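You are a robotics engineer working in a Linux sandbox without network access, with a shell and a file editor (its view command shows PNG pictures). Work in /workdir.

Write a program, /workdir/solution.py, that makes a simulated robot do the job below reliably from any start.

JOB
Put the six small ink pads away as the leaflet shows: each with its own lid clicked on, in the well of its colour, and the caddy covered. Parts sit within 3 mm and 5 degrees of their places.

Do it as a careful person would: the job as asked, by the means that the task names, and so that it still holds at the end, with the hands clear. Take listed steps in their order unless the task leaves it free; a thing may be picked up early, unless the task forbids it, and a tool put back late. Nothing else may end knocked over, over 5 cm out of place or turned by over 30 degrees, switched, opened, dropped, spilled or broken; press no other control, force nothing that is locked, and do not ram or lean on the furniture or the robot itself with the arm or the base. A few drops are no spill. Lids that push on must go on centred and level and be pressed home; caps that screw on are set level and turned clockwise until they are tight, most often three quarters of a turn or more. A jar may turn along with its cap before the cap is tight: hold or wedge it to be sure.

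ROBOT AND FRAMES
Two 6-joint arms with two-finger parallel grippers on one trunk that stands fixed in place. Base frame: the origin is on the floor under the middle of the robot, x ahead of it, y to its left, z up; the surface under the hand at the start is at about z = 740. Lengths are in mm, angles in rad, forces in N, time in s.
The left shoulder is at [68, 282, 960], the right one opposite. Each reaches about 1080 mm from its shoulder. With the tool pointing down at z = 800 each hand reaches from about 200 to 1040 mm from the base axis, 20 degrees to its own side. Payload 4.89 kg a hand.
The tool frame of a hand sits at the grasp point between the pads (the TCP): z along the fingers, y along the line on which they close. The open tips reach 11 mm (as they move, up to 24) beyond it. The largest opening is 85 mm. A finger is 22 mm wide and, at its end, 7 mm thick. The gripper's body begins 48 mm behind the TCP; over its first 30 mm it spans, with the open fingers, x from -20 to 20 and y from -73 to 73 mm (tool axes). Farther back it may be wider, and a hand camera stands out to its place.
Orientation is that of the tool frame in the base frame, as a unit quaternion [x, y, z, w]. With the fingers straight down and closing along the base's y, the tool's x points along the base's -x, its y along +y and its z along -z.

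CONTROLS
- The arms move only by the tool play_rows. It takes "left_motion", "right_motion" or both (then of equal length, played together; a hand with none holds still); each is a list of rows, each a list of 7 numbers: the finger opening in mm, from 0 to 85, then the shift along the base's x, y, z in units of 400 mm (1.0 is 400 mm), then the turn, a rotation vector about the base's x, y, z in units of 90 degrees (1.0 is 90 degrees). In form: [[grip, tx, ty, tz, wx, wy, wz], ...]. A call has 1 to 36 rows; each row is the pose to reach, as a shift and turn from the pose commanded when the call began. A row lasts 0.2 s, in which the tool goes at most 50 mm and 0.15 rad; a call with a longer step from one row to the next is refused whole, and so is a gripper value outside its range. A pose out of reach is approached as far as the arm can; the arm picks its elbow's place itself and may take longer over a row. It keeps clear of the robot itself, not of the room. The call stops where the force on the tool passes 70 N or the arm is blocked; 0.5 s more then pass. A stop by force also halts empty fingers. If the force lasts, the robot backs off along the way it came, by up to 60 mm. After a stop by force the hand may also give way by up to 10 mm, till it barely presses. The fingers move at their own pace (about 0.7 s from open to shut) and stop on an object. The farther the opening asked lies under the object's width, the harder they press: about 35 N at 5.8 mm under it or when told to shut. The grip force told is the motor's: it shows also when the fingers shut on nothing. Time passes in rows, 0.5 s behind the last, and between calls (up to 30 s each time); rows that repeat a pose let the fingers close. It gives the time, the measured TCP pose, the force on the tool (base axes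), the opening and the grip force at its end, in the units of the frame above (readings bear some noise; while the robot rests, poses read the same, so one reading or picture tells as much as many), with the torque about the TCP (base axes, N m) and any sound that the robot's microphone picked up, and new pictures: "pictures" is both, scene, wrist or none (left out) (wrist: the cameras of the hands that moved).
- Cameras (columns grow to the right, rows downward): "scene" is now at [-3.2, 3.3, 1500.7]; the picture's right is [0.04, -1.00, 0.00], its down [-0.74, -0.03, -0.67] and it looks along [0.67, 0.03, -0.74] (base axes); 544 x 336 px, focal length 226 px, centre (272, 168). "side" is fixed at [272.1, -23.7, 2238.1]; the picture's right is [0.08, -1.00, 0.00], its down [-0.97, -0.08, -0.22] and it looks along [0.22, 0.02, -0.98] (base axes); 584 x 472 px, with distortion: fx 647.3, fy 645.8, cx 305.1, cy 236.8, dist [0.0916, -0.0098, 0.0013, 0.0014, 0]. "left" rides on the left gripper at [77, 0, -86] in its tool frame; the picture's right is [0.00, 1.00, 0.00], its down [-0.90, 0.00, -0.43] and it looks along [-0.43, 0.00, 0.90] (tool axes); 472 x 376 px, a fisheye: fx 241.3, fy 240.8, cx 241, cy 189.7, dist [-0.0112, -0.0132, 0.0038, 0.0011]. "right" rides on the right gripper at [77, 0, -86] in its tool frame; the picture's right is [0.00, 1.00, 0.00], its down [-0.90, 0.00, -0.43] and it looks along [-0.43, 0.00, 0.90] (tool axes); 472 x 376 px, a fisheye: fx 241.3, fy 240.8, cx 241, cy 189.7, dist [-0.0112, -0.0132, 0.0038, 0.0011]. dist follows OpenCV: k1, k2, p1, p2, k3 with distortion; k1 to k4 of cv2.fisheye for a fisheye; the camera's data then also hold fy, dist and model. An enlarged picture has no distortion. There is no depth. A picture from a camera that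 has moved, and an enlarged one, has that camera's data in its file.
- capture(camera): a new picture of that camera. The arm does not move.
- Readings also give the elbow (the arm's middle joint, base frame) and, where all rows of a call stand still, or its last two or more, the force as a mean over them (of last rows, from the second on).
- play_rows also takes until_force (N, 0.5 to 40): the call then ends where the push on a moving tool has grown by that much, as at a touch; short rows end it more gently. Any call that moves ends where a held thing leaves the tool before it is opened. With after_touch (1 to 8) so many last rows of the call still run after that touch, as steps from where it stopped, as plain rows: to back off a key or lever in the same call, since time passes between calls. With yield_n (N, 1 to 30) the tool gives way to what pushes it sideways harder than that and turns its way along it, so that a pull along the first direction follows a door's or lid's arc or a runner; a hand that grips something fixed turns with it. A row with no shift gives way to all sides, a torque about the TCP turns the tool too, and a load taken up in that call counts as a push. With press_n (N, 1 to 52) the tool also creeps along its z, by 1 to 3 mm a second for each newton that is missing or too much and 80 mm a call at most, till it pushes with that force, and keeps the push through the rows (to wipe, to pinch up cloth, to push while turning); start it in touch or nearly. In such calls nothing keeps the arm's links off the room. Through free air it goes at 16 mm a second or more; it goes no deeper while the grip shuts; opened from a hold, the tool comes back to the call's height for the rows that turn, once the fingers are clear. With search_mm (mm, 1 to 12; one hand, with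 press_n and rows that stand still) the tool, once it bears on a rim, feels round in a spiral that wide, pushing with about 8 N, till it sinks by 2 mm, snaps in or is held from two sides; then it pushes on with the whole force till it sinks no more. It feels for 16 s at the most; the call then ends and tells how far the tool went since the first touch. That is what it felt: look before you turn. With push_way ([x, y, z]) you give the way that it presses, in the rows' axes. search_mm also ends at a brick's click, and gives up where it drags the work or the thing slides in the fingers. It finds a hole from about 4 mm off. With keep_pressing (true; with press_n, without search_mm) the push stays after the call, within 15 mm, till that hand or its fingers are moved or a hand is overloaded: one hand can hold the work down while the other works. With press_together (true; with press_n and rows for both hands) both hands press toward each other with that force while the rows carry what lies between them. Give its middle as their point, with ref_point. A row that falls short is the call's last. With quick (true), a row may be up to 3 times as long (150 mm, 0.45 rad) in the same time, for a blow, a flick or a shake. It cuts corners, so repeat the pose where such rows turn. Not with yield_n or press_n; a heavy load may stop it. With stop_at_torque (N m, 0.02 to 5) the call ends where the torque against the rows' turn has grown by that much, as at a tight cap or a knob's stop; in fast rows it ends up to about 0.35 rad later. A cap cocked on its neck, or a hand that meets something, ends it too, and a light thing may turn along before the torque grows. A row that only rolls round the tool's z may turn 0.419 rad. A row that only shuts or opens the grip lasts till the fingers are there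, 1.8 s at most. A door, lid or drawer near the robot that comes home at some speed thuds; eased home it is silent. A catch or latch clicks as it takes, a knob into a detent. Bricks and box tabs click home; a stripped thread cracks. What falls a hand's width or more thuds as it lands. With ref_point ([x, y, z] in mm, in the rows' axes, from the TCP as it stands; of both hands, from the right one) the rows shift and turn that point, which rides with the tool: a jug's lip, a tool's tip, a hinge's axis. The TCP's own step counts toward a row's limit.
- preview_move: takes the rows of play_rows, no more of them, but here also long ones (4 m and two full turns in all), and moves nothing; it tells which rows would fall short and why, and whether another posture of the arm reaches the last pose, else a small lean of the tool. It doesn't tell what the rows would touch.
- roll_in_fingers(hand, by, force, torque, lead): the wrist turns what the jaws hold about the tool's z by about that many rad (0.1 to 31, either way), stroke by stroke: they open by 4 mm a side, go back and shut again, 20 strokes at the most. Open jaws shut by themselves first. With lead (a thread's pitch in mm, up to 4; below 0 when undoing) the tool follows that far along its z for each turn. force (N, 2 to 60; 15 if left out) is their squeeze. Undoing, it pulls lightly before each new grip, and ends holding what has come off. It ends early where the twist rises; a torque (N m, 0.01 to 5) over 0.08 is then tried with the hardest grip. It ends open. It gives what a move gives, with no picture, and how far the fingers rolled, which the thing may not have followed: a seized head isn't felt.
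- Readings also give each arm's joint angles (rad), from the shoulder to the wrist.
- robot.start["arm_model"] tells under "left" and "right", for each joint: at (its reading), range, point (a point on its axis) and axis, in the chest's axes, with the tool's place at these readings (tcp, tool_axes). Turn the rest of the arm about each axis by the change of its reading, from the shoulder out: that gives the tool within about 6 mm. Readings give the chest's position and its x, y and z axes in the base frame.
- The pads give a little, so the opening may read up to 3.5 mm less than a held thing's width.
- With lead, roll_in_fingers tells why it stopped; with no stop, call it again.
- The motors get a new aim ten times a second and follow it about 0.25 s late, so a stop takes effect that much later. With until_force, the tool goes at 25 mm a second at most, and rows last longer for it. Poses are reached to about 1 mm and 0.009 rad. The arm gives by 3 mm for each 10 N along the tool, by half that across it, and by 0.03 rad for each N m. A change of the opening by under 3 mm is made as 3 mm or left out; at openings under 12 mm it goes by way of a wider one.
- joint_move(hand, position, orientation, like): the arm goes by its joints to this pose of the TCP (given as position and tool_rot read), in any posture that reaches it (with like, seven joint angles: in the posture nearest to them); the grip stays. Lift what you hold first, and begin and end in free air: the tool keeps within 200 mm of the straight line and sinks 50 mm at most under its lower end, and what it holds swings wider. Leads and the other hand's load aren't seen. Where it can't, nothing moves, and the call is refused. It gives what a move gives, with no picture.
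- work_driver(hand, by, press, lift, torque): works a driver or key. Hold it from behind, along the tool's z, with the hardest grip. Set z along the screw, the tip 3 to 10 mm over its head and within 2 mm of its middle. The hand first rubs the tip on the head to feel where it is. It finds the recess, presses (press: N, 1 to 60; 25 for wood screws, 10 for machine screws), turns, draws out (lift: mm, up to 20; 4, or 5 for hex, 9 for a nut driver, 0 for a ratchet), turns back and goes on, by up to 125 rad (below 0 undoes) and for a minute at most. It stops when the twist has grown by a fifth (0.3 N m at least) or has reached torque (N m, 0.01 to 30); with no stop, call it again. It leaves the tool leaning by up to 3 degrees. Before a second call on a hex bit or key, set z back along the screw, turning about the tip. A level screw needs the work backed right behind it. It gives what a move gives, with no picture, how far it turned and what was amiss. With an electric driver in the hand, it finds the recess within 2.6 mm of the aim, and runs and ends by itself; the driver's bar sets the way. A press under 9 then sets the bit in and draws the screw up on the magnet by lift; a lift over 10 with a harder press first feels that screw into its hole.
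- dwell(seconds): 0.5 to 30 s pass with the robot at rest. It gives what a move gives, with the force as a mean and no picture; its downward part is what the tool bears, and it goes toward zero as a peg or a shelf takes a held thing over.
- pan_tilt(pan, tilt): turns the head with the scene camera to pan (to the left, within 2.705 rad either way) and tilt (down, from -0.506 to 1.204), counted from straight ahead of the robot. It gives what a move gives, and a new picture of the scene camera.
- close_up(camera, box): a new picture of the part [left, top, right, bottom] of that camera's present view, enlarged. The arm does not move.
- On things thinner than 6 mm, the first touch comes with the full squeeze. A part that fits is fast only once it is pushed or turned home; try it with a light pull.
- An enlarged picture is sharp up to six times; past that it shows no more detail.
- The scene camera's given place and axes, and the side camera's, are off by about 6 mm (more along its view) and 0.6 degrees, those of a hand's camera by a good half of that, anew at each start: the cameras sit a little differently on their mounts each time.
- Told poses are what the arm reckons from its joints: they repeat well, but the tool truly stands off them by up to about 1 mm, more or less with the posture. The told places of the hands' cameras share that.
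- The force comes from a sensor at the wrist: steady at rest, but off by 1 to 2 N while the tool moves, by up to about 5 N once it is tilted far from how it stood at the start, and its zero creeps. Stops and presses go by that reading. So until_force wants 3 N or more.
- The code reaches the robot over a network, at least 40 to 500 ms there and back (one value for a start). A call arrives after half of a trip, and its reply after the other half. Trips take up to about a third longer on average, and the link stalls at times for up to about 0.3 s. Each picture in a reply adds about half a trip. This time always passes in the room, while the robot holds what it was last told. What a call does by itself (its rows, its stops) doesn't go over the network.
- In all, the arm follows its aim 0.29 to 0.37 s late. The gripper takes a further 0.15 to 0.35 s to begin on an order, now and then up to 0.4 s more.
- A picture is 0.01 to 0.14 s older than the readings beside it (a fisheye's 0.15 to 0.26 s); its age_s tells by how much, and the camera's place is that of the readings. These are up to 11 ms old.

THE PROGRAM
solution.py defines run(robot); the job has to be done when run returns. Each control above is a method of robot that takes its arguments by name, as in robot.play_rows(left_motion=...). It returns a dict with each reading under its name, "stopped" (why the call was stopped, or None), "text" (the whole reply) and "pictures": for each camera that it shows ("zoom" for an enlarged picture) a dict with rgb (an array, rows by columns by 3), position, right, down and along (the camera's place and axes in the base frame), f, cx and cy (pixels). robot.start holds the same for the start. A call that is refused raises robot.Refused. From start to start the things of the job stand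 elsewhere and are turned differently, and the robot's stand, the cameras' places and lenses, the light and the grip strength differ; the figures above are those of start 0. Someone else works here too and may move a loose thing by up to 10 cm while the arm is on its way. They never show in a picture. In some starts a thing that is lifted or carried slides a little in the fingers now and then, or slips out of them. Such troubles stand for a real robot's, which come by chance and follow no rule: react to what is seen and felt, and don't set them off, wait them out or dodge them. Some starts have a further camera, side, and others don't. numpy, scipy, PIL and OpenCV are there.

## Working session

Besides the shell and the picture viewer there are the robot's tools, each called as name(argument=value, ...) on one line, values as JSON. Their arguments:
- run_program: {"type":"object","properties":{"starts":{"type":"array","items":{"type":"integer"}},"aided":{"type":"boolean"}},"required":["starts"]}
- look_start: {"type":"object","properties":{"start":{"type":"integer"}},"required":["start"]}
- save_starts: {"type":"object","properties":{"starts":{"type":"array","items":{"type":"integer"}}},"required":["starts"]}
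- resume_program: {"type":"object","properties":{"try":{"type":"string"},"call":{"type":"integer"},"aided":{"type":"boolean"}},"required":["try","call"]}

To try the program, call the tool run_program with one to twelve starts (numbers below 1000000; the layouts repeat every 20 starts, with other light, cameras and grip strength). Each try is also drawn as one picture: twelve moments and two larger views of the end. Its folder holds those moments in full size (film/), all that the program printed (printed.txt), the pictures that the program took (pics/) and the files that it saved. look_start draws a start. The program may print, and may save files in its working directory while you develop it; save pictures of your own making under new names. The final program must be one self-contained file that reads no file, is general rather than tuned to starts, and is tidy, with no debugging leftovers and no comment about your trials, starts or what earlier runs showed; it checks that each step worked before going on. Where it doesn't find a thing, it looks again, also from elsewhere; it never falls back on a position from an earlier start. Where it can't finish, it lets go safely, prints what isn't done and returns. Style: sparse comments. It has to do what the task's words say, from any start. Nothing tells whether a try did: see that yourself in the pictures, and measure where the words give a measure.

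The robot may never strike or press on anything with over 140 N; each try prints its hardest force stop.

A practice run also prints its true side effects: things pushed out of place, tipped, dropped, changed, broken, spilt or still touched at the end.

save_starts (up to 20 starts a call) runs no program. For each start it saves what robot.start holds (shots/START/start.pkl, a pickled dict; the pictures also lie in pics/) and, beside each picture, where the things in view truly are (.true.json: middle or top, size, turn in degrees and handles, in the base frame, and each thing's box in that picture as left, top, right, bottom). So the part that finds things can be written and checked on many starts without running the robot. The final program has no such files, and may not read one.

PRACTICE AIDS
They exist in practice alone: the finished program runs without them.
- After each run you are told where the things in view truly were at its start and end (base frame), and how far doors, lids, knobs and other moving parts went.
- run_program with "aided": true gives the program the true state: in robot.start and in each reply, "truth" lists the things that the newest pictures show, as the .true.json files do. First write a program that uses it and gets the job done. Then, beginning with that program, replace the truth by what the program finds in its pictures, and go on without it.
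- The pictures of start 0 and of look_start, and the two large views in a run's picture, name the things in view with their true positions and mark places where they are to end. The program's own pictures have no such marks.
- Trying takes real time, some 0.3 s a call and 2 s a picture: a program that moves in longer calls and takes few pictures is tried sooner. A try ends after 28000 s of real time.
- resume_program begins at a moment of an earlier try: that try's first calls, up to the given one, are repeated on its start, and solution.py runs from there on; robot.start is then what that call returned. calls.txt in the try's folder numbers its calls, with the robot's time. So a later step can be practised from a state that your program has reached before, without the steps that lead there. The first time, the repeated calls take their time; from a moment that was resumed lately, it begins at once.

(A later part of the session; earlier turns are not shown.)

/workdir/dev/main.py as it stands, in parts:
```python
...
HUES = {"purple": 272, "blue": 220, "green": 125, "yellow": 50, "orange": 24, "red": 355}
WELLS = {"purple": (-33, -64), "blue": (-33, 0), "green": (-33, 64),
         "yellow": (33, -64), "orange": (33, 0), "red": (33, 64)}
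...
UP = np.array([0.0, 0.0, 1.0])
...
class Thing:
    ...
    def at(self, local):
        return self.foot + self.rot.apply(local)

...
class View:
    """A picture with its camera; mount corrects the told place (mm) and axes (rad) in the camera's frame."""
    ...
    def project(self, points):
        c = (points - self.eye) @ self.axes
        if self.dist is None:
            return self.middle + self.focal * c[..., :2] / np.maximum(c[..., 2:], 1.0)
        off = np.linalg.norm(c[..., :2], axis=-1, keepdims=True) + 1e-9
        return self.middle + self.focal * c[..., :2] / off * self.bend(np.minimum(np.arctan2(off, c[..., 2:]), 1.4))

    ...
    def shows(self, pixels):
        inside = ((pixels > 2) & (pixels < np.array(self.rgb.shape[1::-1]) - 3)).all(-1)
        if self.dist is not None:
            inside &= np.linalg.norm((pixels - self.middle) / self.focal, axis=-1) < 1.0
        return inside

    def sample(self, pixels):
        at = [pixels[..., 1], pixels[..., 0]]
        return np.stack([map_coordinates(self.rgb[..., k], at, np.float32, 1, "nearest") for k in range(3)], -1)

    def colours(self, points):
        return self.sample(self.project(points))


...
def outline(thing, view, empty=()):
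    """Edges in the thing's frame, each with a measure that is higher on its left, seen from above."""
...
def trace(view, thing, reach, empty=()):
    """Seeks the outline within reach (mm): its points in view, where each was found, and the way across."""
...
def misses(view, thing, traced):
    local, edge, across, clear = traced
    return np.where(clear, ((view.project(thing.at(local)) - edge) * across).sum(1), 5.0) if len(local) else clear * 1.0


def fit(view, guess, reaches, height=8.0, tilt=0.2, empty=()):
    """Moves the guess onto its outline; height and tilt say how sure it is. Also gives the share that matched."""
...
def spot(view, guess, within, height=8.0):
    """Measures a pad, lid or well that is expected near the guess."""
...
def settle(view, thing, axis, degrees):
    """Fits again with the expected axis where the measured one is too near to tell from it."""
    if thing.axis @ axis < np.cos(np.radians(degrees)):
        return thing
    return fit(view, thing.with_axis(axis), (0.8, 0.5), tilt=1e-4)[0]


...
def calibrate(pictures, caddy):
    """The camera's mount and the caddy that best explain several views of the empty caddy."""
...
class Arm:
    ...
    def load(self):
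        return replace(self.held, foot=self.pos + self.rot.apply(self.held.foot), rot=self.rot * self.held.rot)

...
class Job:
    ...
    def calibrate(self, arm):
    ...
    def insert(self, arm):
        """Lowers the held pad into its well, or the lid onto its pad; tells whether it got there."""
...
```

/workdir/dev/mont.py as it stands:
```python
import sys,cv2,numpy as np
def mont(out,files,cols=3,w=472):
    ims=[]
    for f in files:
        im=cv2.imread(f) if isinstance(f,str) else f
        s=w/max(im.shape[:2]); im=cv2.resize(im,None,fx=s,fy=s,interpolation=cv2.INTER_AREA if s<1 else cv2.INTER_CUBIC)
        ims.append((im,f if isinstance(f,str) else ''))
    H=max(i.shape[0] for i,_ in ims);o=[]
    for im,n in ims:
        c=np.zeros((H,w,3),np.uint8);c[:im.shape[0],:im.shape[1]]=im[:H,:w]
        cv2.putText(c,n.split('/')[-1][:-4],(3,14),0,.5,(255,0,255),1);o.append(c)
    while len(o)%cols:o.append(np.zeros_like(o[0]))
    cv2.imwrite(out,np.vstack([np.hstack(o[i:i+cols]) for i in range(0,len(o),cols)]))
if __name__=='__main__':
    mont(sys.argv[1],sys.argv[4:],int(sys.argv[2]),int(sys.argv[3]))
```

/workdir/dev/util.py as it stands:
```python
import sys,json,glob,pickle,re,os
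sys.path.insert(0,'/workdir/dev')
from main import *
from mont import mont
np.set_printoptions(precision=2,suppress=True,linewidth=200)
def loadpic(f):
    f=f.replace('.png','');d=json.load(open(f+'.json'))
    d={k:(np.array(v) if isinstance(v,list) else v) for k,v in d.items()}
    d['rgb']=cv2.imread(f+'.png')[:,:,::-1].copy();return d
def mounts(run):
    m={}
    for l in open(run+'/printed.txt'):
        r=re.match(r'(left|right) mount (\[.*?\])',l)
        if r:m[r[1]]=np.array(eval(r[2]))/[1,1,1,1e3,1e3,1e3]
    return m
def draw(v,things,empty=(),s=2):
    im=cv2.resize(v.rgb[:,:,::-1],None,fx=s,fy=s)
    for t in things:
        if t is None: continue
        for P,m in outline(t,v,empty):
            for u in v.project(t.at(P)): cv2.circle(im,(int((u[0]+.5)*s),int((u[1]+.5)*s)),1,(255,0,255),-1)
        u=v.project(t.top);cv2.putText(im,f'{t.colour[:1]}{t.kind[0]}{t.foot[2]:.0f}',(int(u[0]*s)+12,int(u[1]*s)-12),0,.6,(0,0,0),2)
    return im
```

View /tmp/m.png

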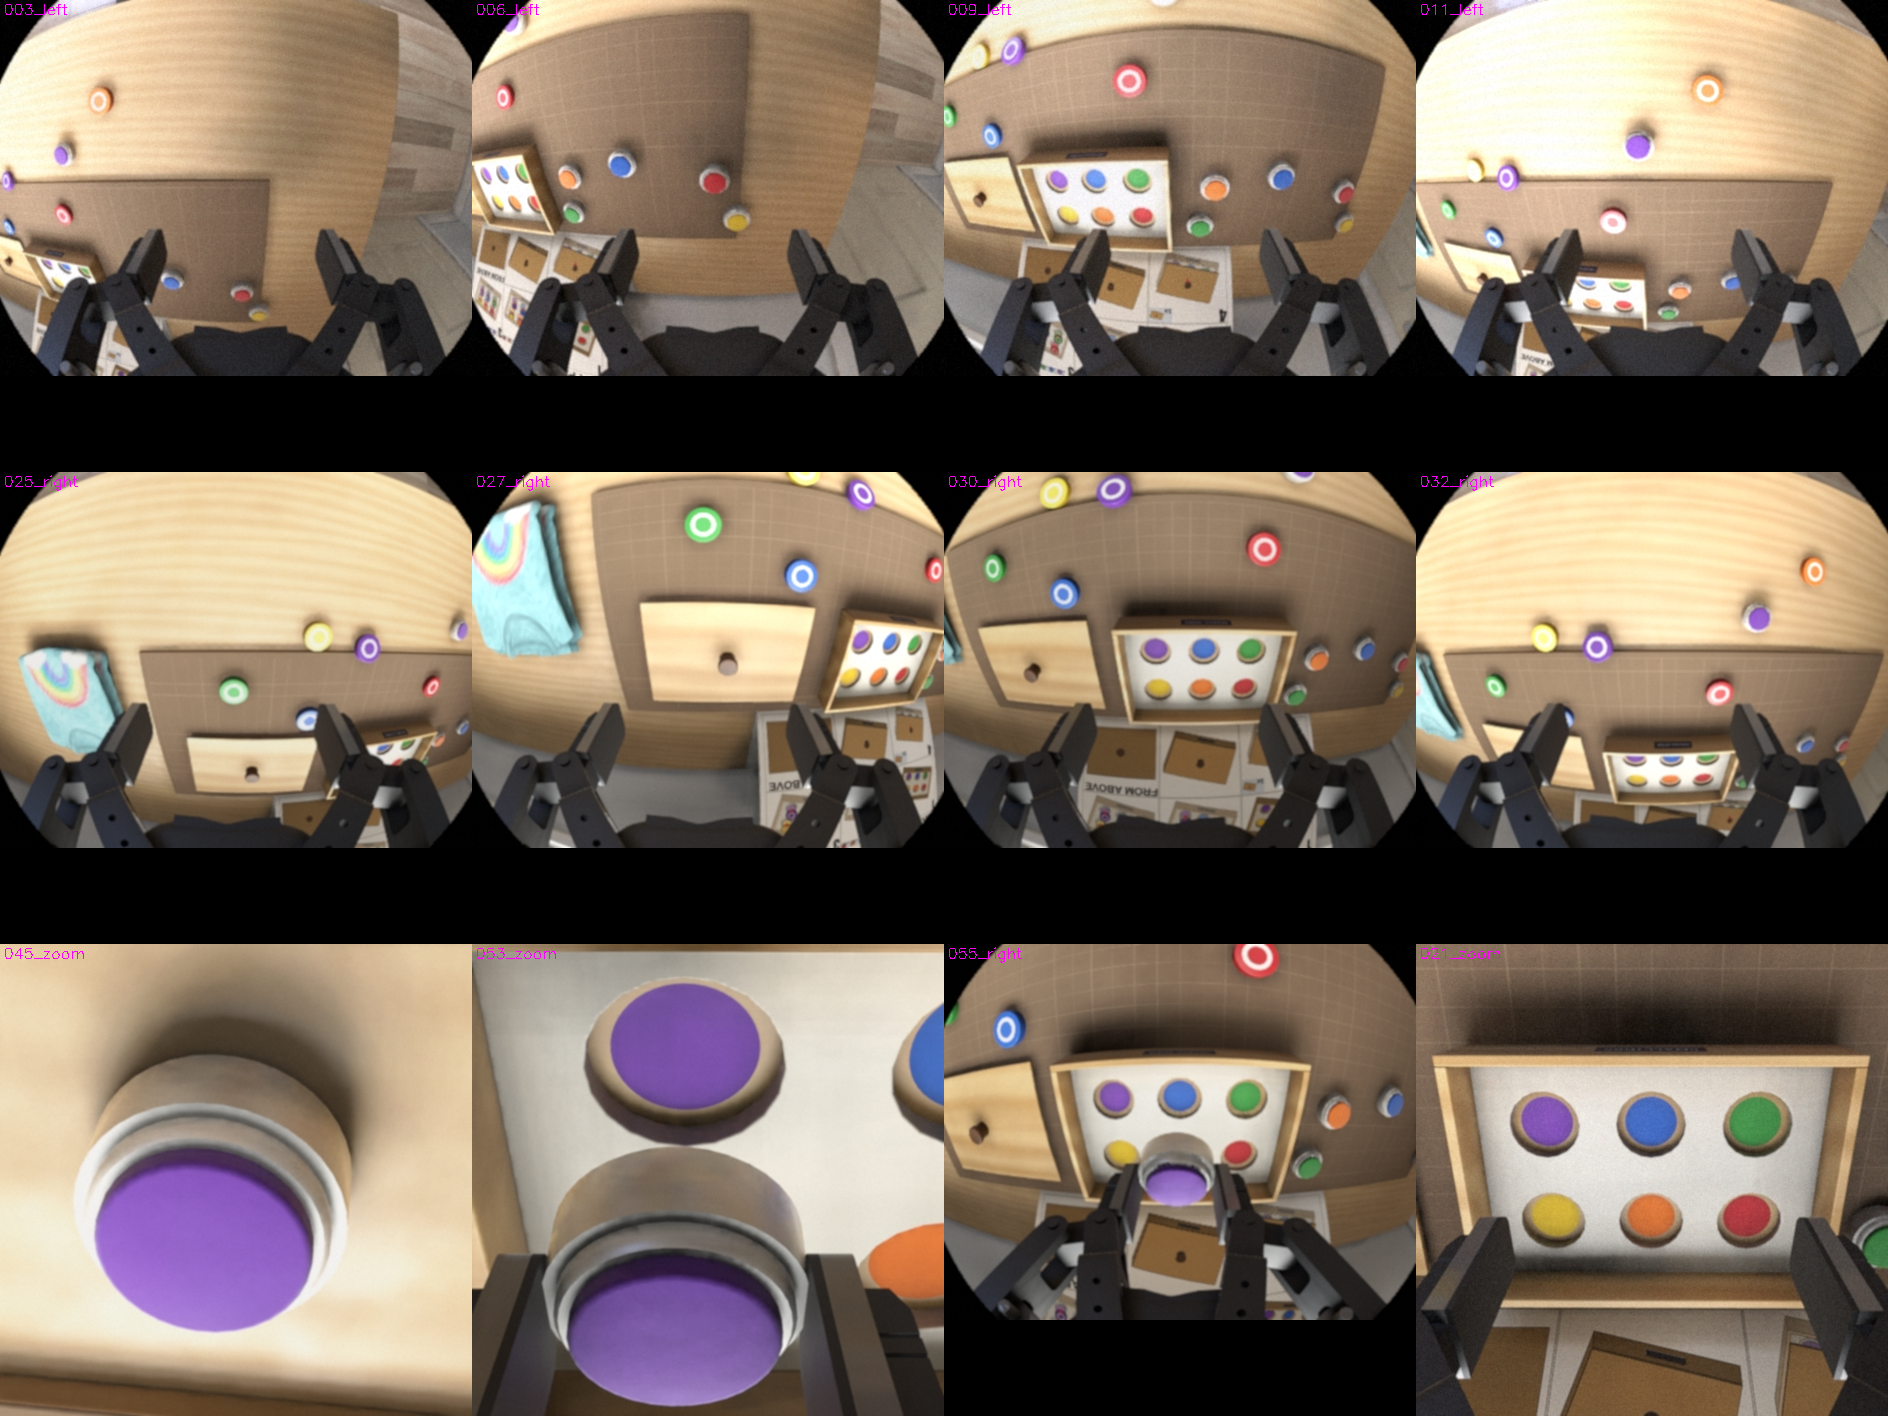

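```bash
cd /workdir && cat > /tmp/t.py <<'E'
import sys; sys.path.insert(0,'dev')
from util import *
R='runs/008_start0';m=mounts(R)
ims=[]
for n in ('053','057','062'):
    v=View(loadpic(f'{R}/pics/{n}_zoom'),m['right'])
    g=Thing('well','purple',np.array([819.6-33,-114,754.]))
    for h in (1e-3,0.4,8):
        t,s=fit(v,g,(3,1.5,.8,.5),h,1e-3);print(n,h,t.foot,s)
    t,s=fit(v,g,(3,1.5,.8,.5),1e-3,1e-3)
    tr=trace(v,t,.8);print(misses(v,t,tr).round(1))
    ims.append(draw(v,[t]))
mont('/tmp/m.png',ims,3,620)
E
python /tmp/t.py
```

```text
053 0.001 [ 787.18 -113.77  754.  ] 0.4125
053 0.4 [ 785.48 -113.85  756.08] 0.95
053 8 [ 785.21 -113.83  756.52] 0.8625
[ 0.2 -0.   0.2  0.2  0.2 -0.  -0.  -0.  -0.3 -0.5 -0.8 -1.  -1.3 -1.5 -1.8 -2.  -2.  -2.3 -2.3 -2.5 -2.8 -2.8 -2.8 -2.8 -2.8 -3.  -2.8 -2.8 -2.5 -2.3 -2.  -1.5 -1.3 -1.  -0.8 -0.5 -0.3 -0.  -0.
 -0.  -0.  -0.5  1.   0.5  1.   0.5  1.2  1.   1.7  1.   2.2  1.2  2.7  2.   3.2  2.   3.2  1.7  5.  -3.3 -2.8 -3.3  5.   1.5  2.7  1.5  2.   0.7  1.5 -0.   1.2 -0.   1.  -0.   1.  -0.   0.7 -0.
  1.  -0. ]
057 0.001 [ 786.87 -113.83  754.  ] 0.4375
057 0.4 [ 785.41 -113.85  755.94] 0.975
057 8 [ 785.22 -113.84  756.22] 0.9375
[-0.1 -0.1 -0.1 -0.1 -0.1 -0.1 -0.3 -0.3 -0.6 -0.8 -0.8 -1.1 -1.3 -1.3 -1.6 -1.6 -1.6 -1.8 -1.8 -2.1 -2.1 -2.1 -2.1 -2.1 -2.3 -2.3 -2.1 -2.1 -2.1 -1.8 -1.6 -1.3 -1.1 -0.8 -0.6 -0.6 -0.3 -0.3 -0.1
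 -0.1  0.9  0.4  1.2  0.4  1.2  0.7  1.2  0.9  1.7  0.9  1.9  0.9  2.2  1.4  2.7  1.2  2.2  0.9  1.9  5.   5.   5.   5.   0.9  1.9  0.9  1.9  0.7  1.4  0.2  1.4  0.2  1.2  0.4  0.9  0.2  0.9  0.2
  1.2 -0.1]
062 0.001 [ 787.38 -113.58  754.  ] 0.5
062 0.4 [ 786.12 -114.28  755.93] 0.9875
062 8 [ 785.89 -114.43  756.35] 0.95
[ 0.  -0.2 -0.2 -0.2 -0.2 -0.2 -0.5 -0.5 -0.7 -1.  -1.2 -1.7 -2.  -2.2 -2.2 -2.5 -2.5 -2.5 -2.5 -2.5 -2.5 -2.2 -2.  -1.7 -1.7 -1.5 -1.2 -1.2 -1.  -1.  -0.7 -0.5 -0.2 -0.2  0.   0.   0.   0.   0.
  0.   0.8  0.   1.   0.   0.8  0.   0.8 -0.2  0.5  0.5  1.5  1.   1.8  0.5  1.5  5.   5.   5.   2.5  1.3  2.5  1.5  2.8  1.8  2.3  1.5  2.   1.   1.8  1.   1.5  0.8  1.3  0.5  1.   0.3  0.8  0.3
  0.8  0. ]
```

View /tmp/m.png

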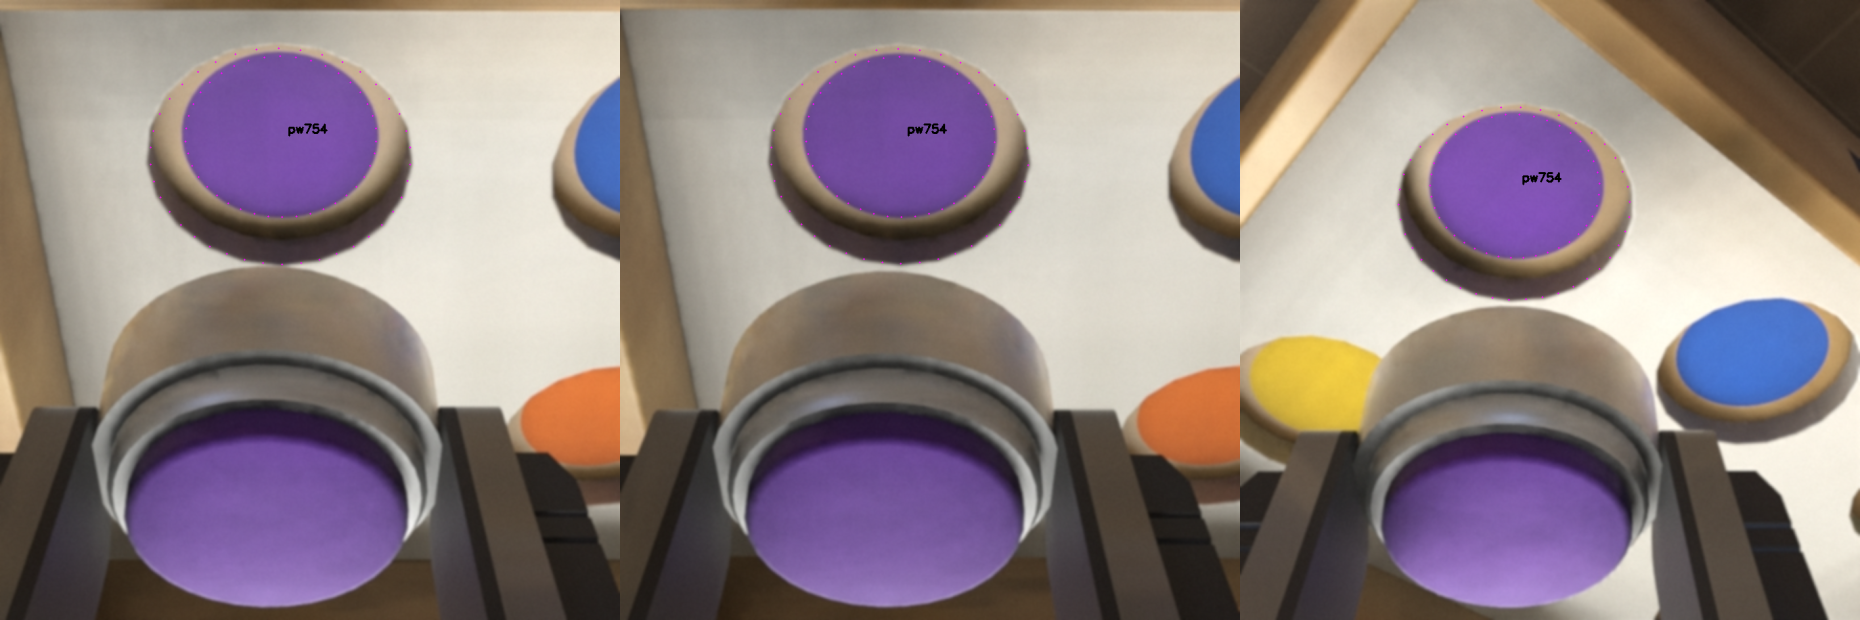

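```bash
cd /workdir && python - <<'E'
import json,glob
d=json.load(open('shots/0/pics/000_side.true.json'))
print(json.dumps(d)[:1500])
for s in range(20):
    T={}
    for f in glob.glob(f'shots/{s}/pics/*.true.json'):
        d=json.load(open(f))
        d=d['things'] if isinstance(d,dict) and 'things' in d else d
        for t in d:
            if 'caddy' in t['name'] or 'board' in t['name']:T[t['name']]=(t.get('middle'),t.get('turn'))
    print(s,T)
E
```

```text
{"time_s": 0.0, "things": [{"name": "ink caddy", "centre": [820.0, -50.0, 768.0], "size": [220.0, 158.0, 41.0], "yaw": -90.0, "tilt": 0, "foot_top_z": [748.0, 789.0], "box": [289, 112, 387, 186]}, {"name": "small ink pad", "centre": [805.0, 342.0, 759.0], "size": [40.0, 40.0, 23.0], "yaw": -120.0, "tilt": 0, "foot_top_z": [748.0, 771.0], "box": [166, 136, 184, 153]}, {"name": "small ink pad", "centre": [797.0, 121.0, 759.0], "size": [40.0, 40.0, 23.0], "yaw": -155.0, "tilt": 0, "foot_top_z": [748.0, 771.0], "box": [258, 146, 274, 163]}, {"name": "small ink pad", "centre": [874.0, 376.0, 759.0], "size": [40.0, 40.0, 23.0], "yaw": 149.0, "tilt": 0, "foot_top_z": [748.0, 771.0], "box": [155, 107, 173, 125]}, {"name": "small ink pad", "centre": [867.0, 103.0, 759.0], "size": [40.0, 40.0, 23.0], "yaw": -71.0, "tilt": 0, "foot_top_z": [748.0, 771.0], "box": [268, 119, 284, 137]}, {"name": "small ink pad", "centre": [778.0, 216.0, 759.0], "size": [40.0, 40.0, 23.0], "yaw": 7.0, "tilt": 0, "foot_top_z": [748.0, 771.0], "box": [217, 150, 235, 168]}, {"name": "small ink pad", "centre": [538.0, 56.0, 751.0], "size": [40.0, 40.0, 23.0], "yaw": 30.0, "tilt": 0, "foot_top_z": [740.0, 763.0], "box": [275, 254, 293, 272]}, {"name": "caddy cover", "centre": [818.0, -315.0, 764.0], "size": [220.0, 158.0, 32.0], "yaw": 89.0,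 "tilt": 0, "foot_top_z": [748.0, 780.0], "box": [400, 124, 498, 196]}, {"name": "small ink lid", "centre": [651.0, 15.0, 754.0], "size": [40.0, 40.0, 12.0], "yaw": -43.0, "
0 {'ink caddy': (None, None), 'caddy cover': (None, None), 'brown project board': (None, None)}
1 {'ink caddy': (None, None), 'caddy cover': (None, None), 'brown project board': (None, None)}
2 {'ink caddy': (None, None), 'caddy cover': (None, None), 'brown project board': (None, None)}
3 {'ink caddy': (None, None), 'caddy cover': (None, None), 'brown project board': (None, None)}
4 {'ink caddy': (None, None), 'caddy cover': (None, None), 'brown project board': (None, None)}
5 {'ink caddy': (None, None), 'caddy cover': (None, None), 'brown project board': (None, None)}
6 {'ink caddy': (None, None), 'caddy cover': (None, None), 'brown project board': (None, None)}
7 {'ink caddy': (None, None), 'caddy cover': (None, None), 'brown project board': (None, None)}
8 {'ink caddy': (None, None), 'caddy cover': (None, None), 'brown project board': (None, None)}
9 {'ink caddy': (None, None), 'caddy cover': (None, None), 'brown project board': (None, None)}
10 {'ink caddy': (None, None), 'caddy cover': (None, None)}
11 {'ink caddy': (None, None), 'caddy cover': (None, None), 'brown project board': (None, None)}
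12 {'ink caddy': (None, None), 'caddy cover': (None, None), 'brown project board': (None, None)}
13 {'ink caddy': (None, None), 'caddy cover': (None, None), 'brown project board': (None, None)}
14 {'ink caddy': (None, None), 'caddy cover': (None, None), 'brown project board': (None, None)}
15 {'ink caddy': (None, None), 'caddy cover': (None, None), 'brown project board': (None, None)}
16 {'ink caddy': (None, None), 'caddy cover': (None, None), 'brown project board': (None, None)}
17 {'ink caddy': (None, None), 'caddy cover': (None, None), 'brown project board': (None, None)}
18 {'ink caddy': (None, None), 'caddy cover': (None, None), 'brown project board': (None, None)}
19 {'ink caddy': (None, None), 'caddy cover': (None, None), 'brown project board': (None, None)}
```

```bash
cd /workdir && python - <<'E'
import json,glob
for s in range(20):
    T={}
    for f in glob.glob(f'shots/{s}/pics/*.true.json'):
        for t in json.load(open(f))['things']:
            if 'caddy' in t['name'] or 'board' in t['name']:T[t['name'][-5:]]=(*t['centre'],t['yaw'],t['tilt'])
    print(s,T)
E
```

```text
0 {'caddy': (820.0, -50.0, 768.0, -90.0, 0), 'cover': (818.0, -315.0, 764.0, 89.0, 0), 'board': (760.0, -50.0, 744.0, -90.0, 0)}
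1 {'caddy': (870.0, 0.0, 768.0, -90.0, 0), 'cover': (880.0, -275.0, 764.0, -90.0, 0), 'board': (810.0, 0.0, 744.0, -90.0, 0)}
2 {'caddy': (770.0, 0.0, 768.0, -90.0, 0), 'cover': (780.0, -275.0, 764.0, -90.0, 0), 'board': (710.0, 0.0, 744.0, -90.0, 0)}
3 {'caddy': (822.0, 0.0, 768.0, -90.0, 0), 'cover': (832.0, -275.0, 764.0, -90.0, 0), 'board': (761.0, -1.0, 744.0, -90.0, 0)}
4 {'caddy': (820.0, -50.0, 768.0, -90.0, 0), 'cover': (793.0, -308.0, 764.0, 83.0, 0), 'board': (760.0, -50.0, 744.0, -90.0, 0)}
5 {'caddy': (823.0, 96.0, 768.0, -90.0, 0), 'cover': (831.0, -179.0, 764.0, -90.0, 0), 'board': (763.0, 97.0, 744.0, -90.0, 0)}
6 {'caddy': (689.0, 72.0, 768.0, -89.0, 0), 'cover': (730.0, -225.0, 764.0, -90.0, 0), 'board': (660.0, 50.0, 744.0, -90.0, 0)}
7 {'caddy': (720.0, 50.0, 768.0, -90.0, 0), 'cover': (749.0, -297.0, 764.0, -174.0, 0), 'board': (660.0, 50.0, 744.0, -90.0, 0)}
8 {'caddy': (815.0, -39.0, 768.0, -91.0, 0), 'cover': (822.0, -314.0, 764.0, -91.0, 0), 'board': (755.0, -38.0, 744.0, -91.0, 0)}
9 {'caddy': (770.0, 0.0, 768.0, -90.0, 0), 'cover': (780.0, -275.0, 764.0, -90.0, 0), 'board': (710.0, 0.0, 744.0, -90.0, 0)}
10 {'caddy': (877.0, 16.0, 768.0, -91.0, 0), 'cover': (910.0, -316.0, 764.0, 164.0, 0)}
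11 {'caddy': (770.0, 100.0, 768.0, -90.0, 0), 'cover': (780.0, -175.0, 764.0, -90.0, 0), 'board': (710.0, 100.0, 744.0, -90.0, 0)}
12 {'caddy': (870.0, 50.0, 768.0, -90.0, 0), 'cover': (880.0, -225.0, 764.0, -90.0, 0), 'board': (810.0, 50.0, 744.0, -90.0, 0)}
13 {'caddy': (820.0, -50.0, 768.0, -90.0, 0), 'cover': (830.0, -325.0, 764.0, -90.0, 0), 'board': (760.0, -50.0, 744.0, -90.0, 0)}
14 {'caddy': (810.0, -48.0, 768.0, -89.0, 0), 'cover': (771.0, -318.0, 764.0, -170.0, 0), 'board': (750.0, -49.0, 744.0, -89.0, 0)}
15 {'caddy': (873.0, 54.0, 768.0, -91.0, 0), 'cover': (880.0, -221.0, 764.0, -91.0, 0), 'board': (813.0, 54.0, 744.0, -91.0, 0)}
16 {'caddy': (770.0, 100.0, 768.0, -90.0, 0), 'cover': (780.0, -175.0, 764.0, -90.0, 0), 'board': (710.0, 100.0, 744.0, -90.0, 0)}
17 {'caddy': (820.0, -100.0, 768.0, -90.0, 0), 'cover': (822.0, -410.0, 764.0, 93.0, 0), 'board': (760.0, -100.0, 744.0, -90.0, 0)}
18 {'caddy': (811.0, -74.0, 768.0, 94.0, 0), 'cover': (850.0, -406.0, 764.0, -2.0, 0), 'board': (760.0, -50.0, 744.0, -90.0, 0)}
19 {'caddy': (820.0, -50.0, 768.0, -90.0, 0), 'cover': (830.0, -325.0, 764.0, -90.0, 0), 'board': (760.0, -50.0, 744.0, -90.0, 0)}
```

```bash
cd /workdir && cat > /tmp/t.py <<'E'
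import sys; sys.path.insert(0,'dev')
from util import *
import main
R='runs/008_start0';m=mounts(R)
print(m)
# recalibrate with different radii / fixed z
for arm,ns in (('left',('014','016','019','021')),('right',('035','037','040','042'))):
    pics=[loadpic(f'{R}/pics/{n}_zoom') for n in ns]
    c=Thing('caddy','',np.array([820,-50,754.]))
    mt,cd,sh=calibrate(pics,c)
    print(arm,mt*[1,1,1,1e3,1e3,1e3],cd.foot,cd.yaw,cd.tilt,sh)
    for p in pics:
        v=View(p,mt)
        t,s=fit(v,cd,(2,1,1),8,0.2,HUES)
        # residual per edge in mm
        out=[]
        k=0
        ppm=v.focal[0]/np.linalg.norm(t.top-v.eye)
        edges=outline(t,v,HUES)
        old=main.outline
        for e in edges:
            main.outline=lambda *a,e=e:[e]
            tr=trace(v,t,1.0);mm=misses(v,t,tr);mm=mm[np.abs(mm)<3]
            out.append(np.median(mm)/ppm if len(mm)>8 else np.nan)
        main.outline=old
        out=np.array(out)
        print('  ',t.foot,round(t.tilt,2),'box',out[:4],'disc',out[4::2],'well',out[5::2])
E
python /tmp/t.py
```

```text
{'left': array([ 0.64, -0.3 , -9.42,  0.  , -0.  , -0.  ]), 'right': array([4.8 , 0.03, 4.1 , 0.  , 0.  , 0.  ])}
left [ 0.64 -0.29 -9.42  2.13 -4.08 -2.72] [819.74 -50.   755.97] 0.0002860718005660386 0.11896861172736763 0.8980263157894737
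   [819.88 -49.93 755.8 ] 0.16 box [0.   0.   0.17 0.  ] disc [ 0.    0.    0.51 -0.68 -0.17 -0.17] well [0. 0. 0. 0. 0. 0.]
   [819.75 -50.08 756.12] 0.2 box [ 0.18 -0.18 -0.18  0.  ] disc [ 0.    0.18  0.54 -0.91 -0.36 -0.18] well [ 0.    0.   -0.18  0.18  0.   -0.18]
   [819.66 -50.04 756.11] 0.09 box [ 0.    0.    0.   -0.18] disc [ 0.18  0.18  0.45 -0.55 -0.36 -0.36] well [-0.18  0.    0.    0.    0.    0.09]
   [819.83 -49.94 755.77] 0.22 box [0.   0.   0.14 0.  ] disc [ 0.    0.    0.29 -0.85 -0.28 -0.28] well [0.14 0.14 0.07 0.   0.   0.  ]
right [4.79 0.02 4.11 0.47 3.76 1.89] [819.62 -49.97 753.98] -0.10078204682758306 0.12647815679536836 0.8929159802306426
   [819.64 -50.01 753.98] 0.16 box [-0.12  0.04  0.04  0.04] disc [ 0.04  0.04  0.52 -0.76 -0.12 -0.12] well [ 0.04  0.04  0.04 -0.12 -0.12 -0.12]
   [819.63 -49.93 753.91] 0.15 box [ 0.    0.    0.   -0.17] disc [ 0.17  0.17  0.5  -0.66 -0.33 -0.17] well [-0.08  0.    0.   -0.17  0.    0.17]
   [819.59 -49.98 753.97] 0.07 box [ 0.   -0.17  0.    0.  ] disc [ 0.17  0.17  0.69 -0.69 -0.43  0.  ] well [ 0.    0.   -0.17  0.   -0.09 -0.17]
   [819.69 -49.99 753.9 ] 0.14 box [ 0.05 -0.09  0.05  0.05] disc [ 0.05  0.05  0.46 -0.63 -0.36 -0.22] well [0.05 0.05 0.05 0.05 0.05 0.05]
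```

```bash
cd /workdir && cat > /tmp/t.py <<'E'
import sys; sys.path.insert(0,'dev')
from util import *
import main
R='runs/008_start0';m=mounts(R)
v=View(loadpic(f'{R}/pics/053_zoom'),m['right'])
print(v.rgb.shape,v.focal)
t=spot(v,Thing('pad','purple',np.array([787,-114,809.])),20)
print(t.foot,t.tilt)
t=settle(v,t,UP,3);print(t.foot)
tr=trace(v,t,.8);print(misses(v,t,tr).round(1))
im=draw(v,[t],s=3)
cv2.imwrite('/tmp/m.png',im[im.shape[0]//3:])
# profiles across well rim
g=Thing('well','purple',np.array([787.,-113.8,754.]))
for ang in (0,90,180,270):
    r=np.arange(14,23,.25);P=np.column_stack([r*np.cos(np.radians(ang)),r*np.sin(np.radians(ang)),r*0+6.7*(r>18)])
    print(ang,v.colours(g.at(P))[:,1].round().astype(int))
E
python /tmp/t.py
```

```text
(472, 472, 3) [820.2 820.2]
[ 786.16 -114.29  808.42] 0.7610249653323503
[ 785.25 -114.27  808.93]
[ 1.8  0.5  0.8  0.3  0.   0.  -0.2 -0.2 -0.2 -0.5 -0.5 -0.2 -0.2 -0.2 -0.2 -0.2 -0.2  0.3  0.5  0.5  1.   1.   0.5  1.  -0.2 -0.2 -0.7 -0.7  0.   0.  -0.7 -0.7  0.   0.3 -0.5 -0.7 -0.5  0.3  1.
  1.3]
0 [ 73  71  69  67  65  65  71  86 100 105 102  95  86  76  67  59  53  50  49  51  51  50  50  51  53  57  70  96 119 129 129 125 123 122 123 123]
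90 [ 79  78  78  79  78  79  85 108 144 166 172 173 172 171 170 166 161 104  96  88  83  79  78  82  88  94 112 152 198 222 227 227 226 227 228 227]
180 [ 80  80  78  79  78  80  83  89 114 148 168 171 171 174 178 172 166  78  78  78  80  83  92 125 158 170 171 172 177 175 167 165 165 165 166 166]
270 [ 80  79  78  77  78  77  79  88 117 153 169 170 167 164 162 161 159 107 101  94  87  79  73  74  77  80  86 106 145 181 201 205 204 203 203 202]
```

View /tmp/m.png

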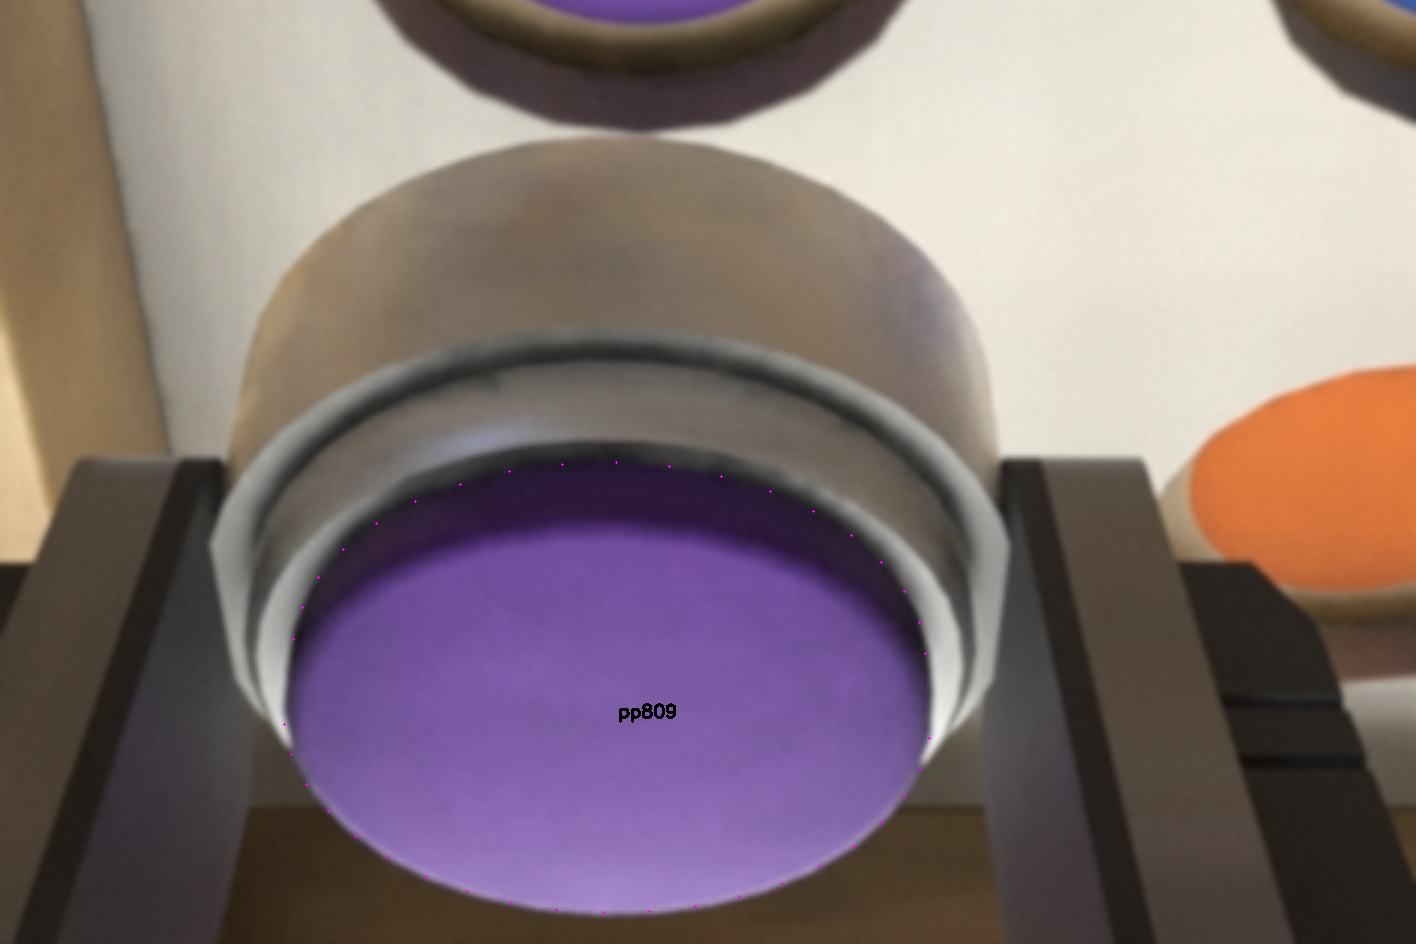

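```bash
cd /workdir && cat > /tmp/t.py <<'E'
import sys; sys.path.insert(0,'dev')
from util import *
import main
R='runs/008_start0';m=mounts(R)
AX={'purple':(.5,-1,.5),'blue':(-.7,-.3,1),'green':(-.5,1,-.5),'yellow':(.5,.5,-1),'orange':(1,0,-1),'red':(1,-.5,-.5)}
def radius(v,c,z,r0,meas,gam):
    out=[]
    for ang in range(0,360,5):
        r=np.arange(r0-2,r0+2,.02);P=c+np.column_stack([r*np.cos(np.radians(ang)),r*np.sin(np.radians(ang)),r*0+z])
        px=v.project(P)
        if not v.shows(px).all():continue
        ppm=np.linalg.norm(px[-1]-px[0])/4
        p=meas(255*(v.sample(px)/255)**gam)
        d=-gaussian_filter1d(p,1/ppm/.02,order=1,mode='nearest');out.append(r[d.argmax()])
    out=np.array(out);return np.median((out[:36]+out[36:])/2) if len(out)==72 else np.nan
for gam in (1,2.2):
  for arm,n in (('left','016'),('left','021'),('right','037'),('right','042'),('right','055_right'),('right','053'),('right','057')):
    v=View(loadpic(f'{R}/pics/{n}'+('_zoom' if len(n)==3 else '')),m[arm])
    cd=Thing('caddy','',np.array([819.7,-50,754. if arm=='right' else 756]))
    print(gam,n,'rim',np.array([radius(v,cd.at([*WELLS[c],0]),6.7,20.6,lambda x:-x.min(-1),gam) for c in HUES]),
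      'disc',np.array([radius(v,cd.at([*WELLS[c],0]),0,15.7,lambda x:x@AX[c],gam) for c in HUES]))
E
python /tmp/t.py
```

```text
1 016 rim [20.54 20.5  20.37 20.64 20.48 20.36] disc [15.86 15.8  15.66 15.89 15.92 15.74]
1 021 rim [20.6  20.59 20.51 20.51 20.39 20.52] disc [15.81 15.8  15.72 15.87 15.85 15.76]
1 037 rim [20.33 20.48 20.5  20.39 20.46 20.61] disc [15.74 15.78 15.75 15.81 15.86 15.69]
1 042 rim [20.55 20.58 20.54 20.46 20.51 20.51] disc [15.81 15.81 15.74 15.88 15.84 15.77]
1 055_right rim [20.56 20.65 20.4  20.37 21.05 20.29] disc [15.64 15.66 15.61 15.68 15.44 15.65]
1 053 rim [20.69   nan   nan 20.82   nan   nan] disc [15.92   nan   nan 15.24   nan   nan]
1 057 rim [20.65   nan   nan 20.76   nan   nan] disc [15.89   nan   nan 15.51   nan   nan]
2.2 016 rim [20.78 20.78 20.69 20.84 20.75 20.67] disc [15.94 15.78 15.9  16.05 16.08 16.2 ]
2.2 021 rim [20.79 20.78 20.72 20.76 20.7  20.71] disc [16.   15.88 16.   16.05 16.13 16.46]
2.2 037 rim [20.64 20.74 20.73 20.73 20.74 20.79] disc [15.85 15.81 16.01 15.9  16.04 16.49]
2.2 042 rim [20.75 20.79 20.76 20.74 20.73 20.74] disc [16.   15.9  16.02 16.   16.16 16.54]
2.2 055_right rim [20.8  20.89 20.75 20.69 21.08 20.61] disc [15.85 15.82 15.91 15.77 15.57 16.33]
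2.2 053 rim [20.79   nan   nan 20.89   nan   nan] disc [16.07   nan   nan 15.17   nan   nan]
2.2 057 rim [20.74   nan   nan 20.99   nan   nan] disc [16.04   nan   nan 15.03   nan   nan]
```

```bash
cd /workdir
cat > /tmp/t.py <<'E'
import sys; sys.path.insert(0,'dev')
from util import *
import main
R='runs/008_start0';m=mounts(R)
m0=np.load('/tmp/mounts.npy');print(m0)
AX={'purple':(.5,-1,.5),'blue':(-.7,-.3,1),'green':(-.5,1,-.5),'yellow':(.5,.5,-1),'orange':(1,0,-1),'red':(1,-.5,-.5)}
def radii(v,t,z,r0,meas,gam,w=1.2):
    out=[]
    for ang in range(0,360,15):
        r=np.arange(r0-w,r0+w,.02);P=t.at(np.column_stack([r*np.cos(np.radians(ang)),r*np.sin(np.radians(ang)),r*0+z]))
        px=v.project(P)
        ppm=np.linalg.norm(px[-1]-px[0])/2/w
        p=meas(255*(v.sample(px)/255)**gam)
        d=-gaussian_filter1d(p,1/ppm/.02,order=1,mode='nearest');out.append(r[d.argmax()])
    return np.array(out)
for n in ('lida','lidb','lidc','lidd','lide'):
    p=pickle.load(open(f'runs/005_start0/{n}.pkl','rb'))
    print(type(p), p.keys() if isinstance(p,dict) else [type(x) for x in p]); break
E
python /tmp/t.py; ls runs/005_start0 runs/004_start0 | tr '\n' ' '
```

```text
[[-0.   -1.12 -7.3   2.68 -2.43 -1.73]
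 [ 5.45 -0.08  3.99 -0.23  1.42  0.32]]
<class 'dict'> dict_keys(['position', 'right', 'down', 'along', 'f', 'cx', 'cy', 'age_s', 'rgb', 'tcp', 'quat', 'opening'])
runs/004_start0: calls.txt f00.pkl f00.png f01.pkl f01.png f02.pkl f02.png f03.pkl f03.png f04.pkl f04.png f05.pkl f05.png f06.pkl f06.png f07.pkl f07.png f08.pkl f08.png f09.pkl f09.png f10.pkl f10.png f11.pkl f11.png f12.pkl f12.png f13.pkl f13.png f14.pkl f14.png f15.pkl f15.png f16.pkl f16.png f17.pkl f17.png f18.pkl f18.png f19.pkl f19.png f20.pkl f20.png f21.pkl f21.png f22.pkl f22.png f23.pkl f23.png f24.pkl f24.png f25.pkl f25.png f26.pkl f26.png f27.pkl f27.png f28.pkl f28.png f29.pkl f29.png f30.pkl f30.png f31.pkl f31.png film film.png pics printed.txt solution.py z00.pkl z00.png z01.pkl z01.png z02.pkl z02.png z03.pkl z03.png z04.pkl z04.png z05.pkl z05.png z06.pkl z06.png z07.pkl z07.png z08.pkl z08.png z09.pkl z09.png z10.pkl z10.png z11.pkl z11.png z12.pkl z12.png z13.pkl z13.png z14.pkl z14.png z15.pkl z15.png z16.pkl z16.png z17.pkl z17.png z18.pkl z18.png z19.pkl z19.png z20.pkl z20.png z21.pkl z21.png z22.pkl z22.png z23.pkl z23.png z24.pkl z24.png z25.pkl z25.png z26.pkl z26.png z27.pkl z27.png z28.pkl z28.png z29.pkl z29.png z30.pkl z30.png z31.pkl z31.png  runs/005_start0: calls.txt film film.png lida.pkl lida.png lidb.pkl lidb.png lidc.pkl lidc.png lidd.pkl lidd.png lide.pkl lide.png lidp.pkl lidp.png pada.pkl pada.png padb.pkl padb.png padc.pkl padc.png padd.pkl padd.png pics printed.txt solution.py 
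```

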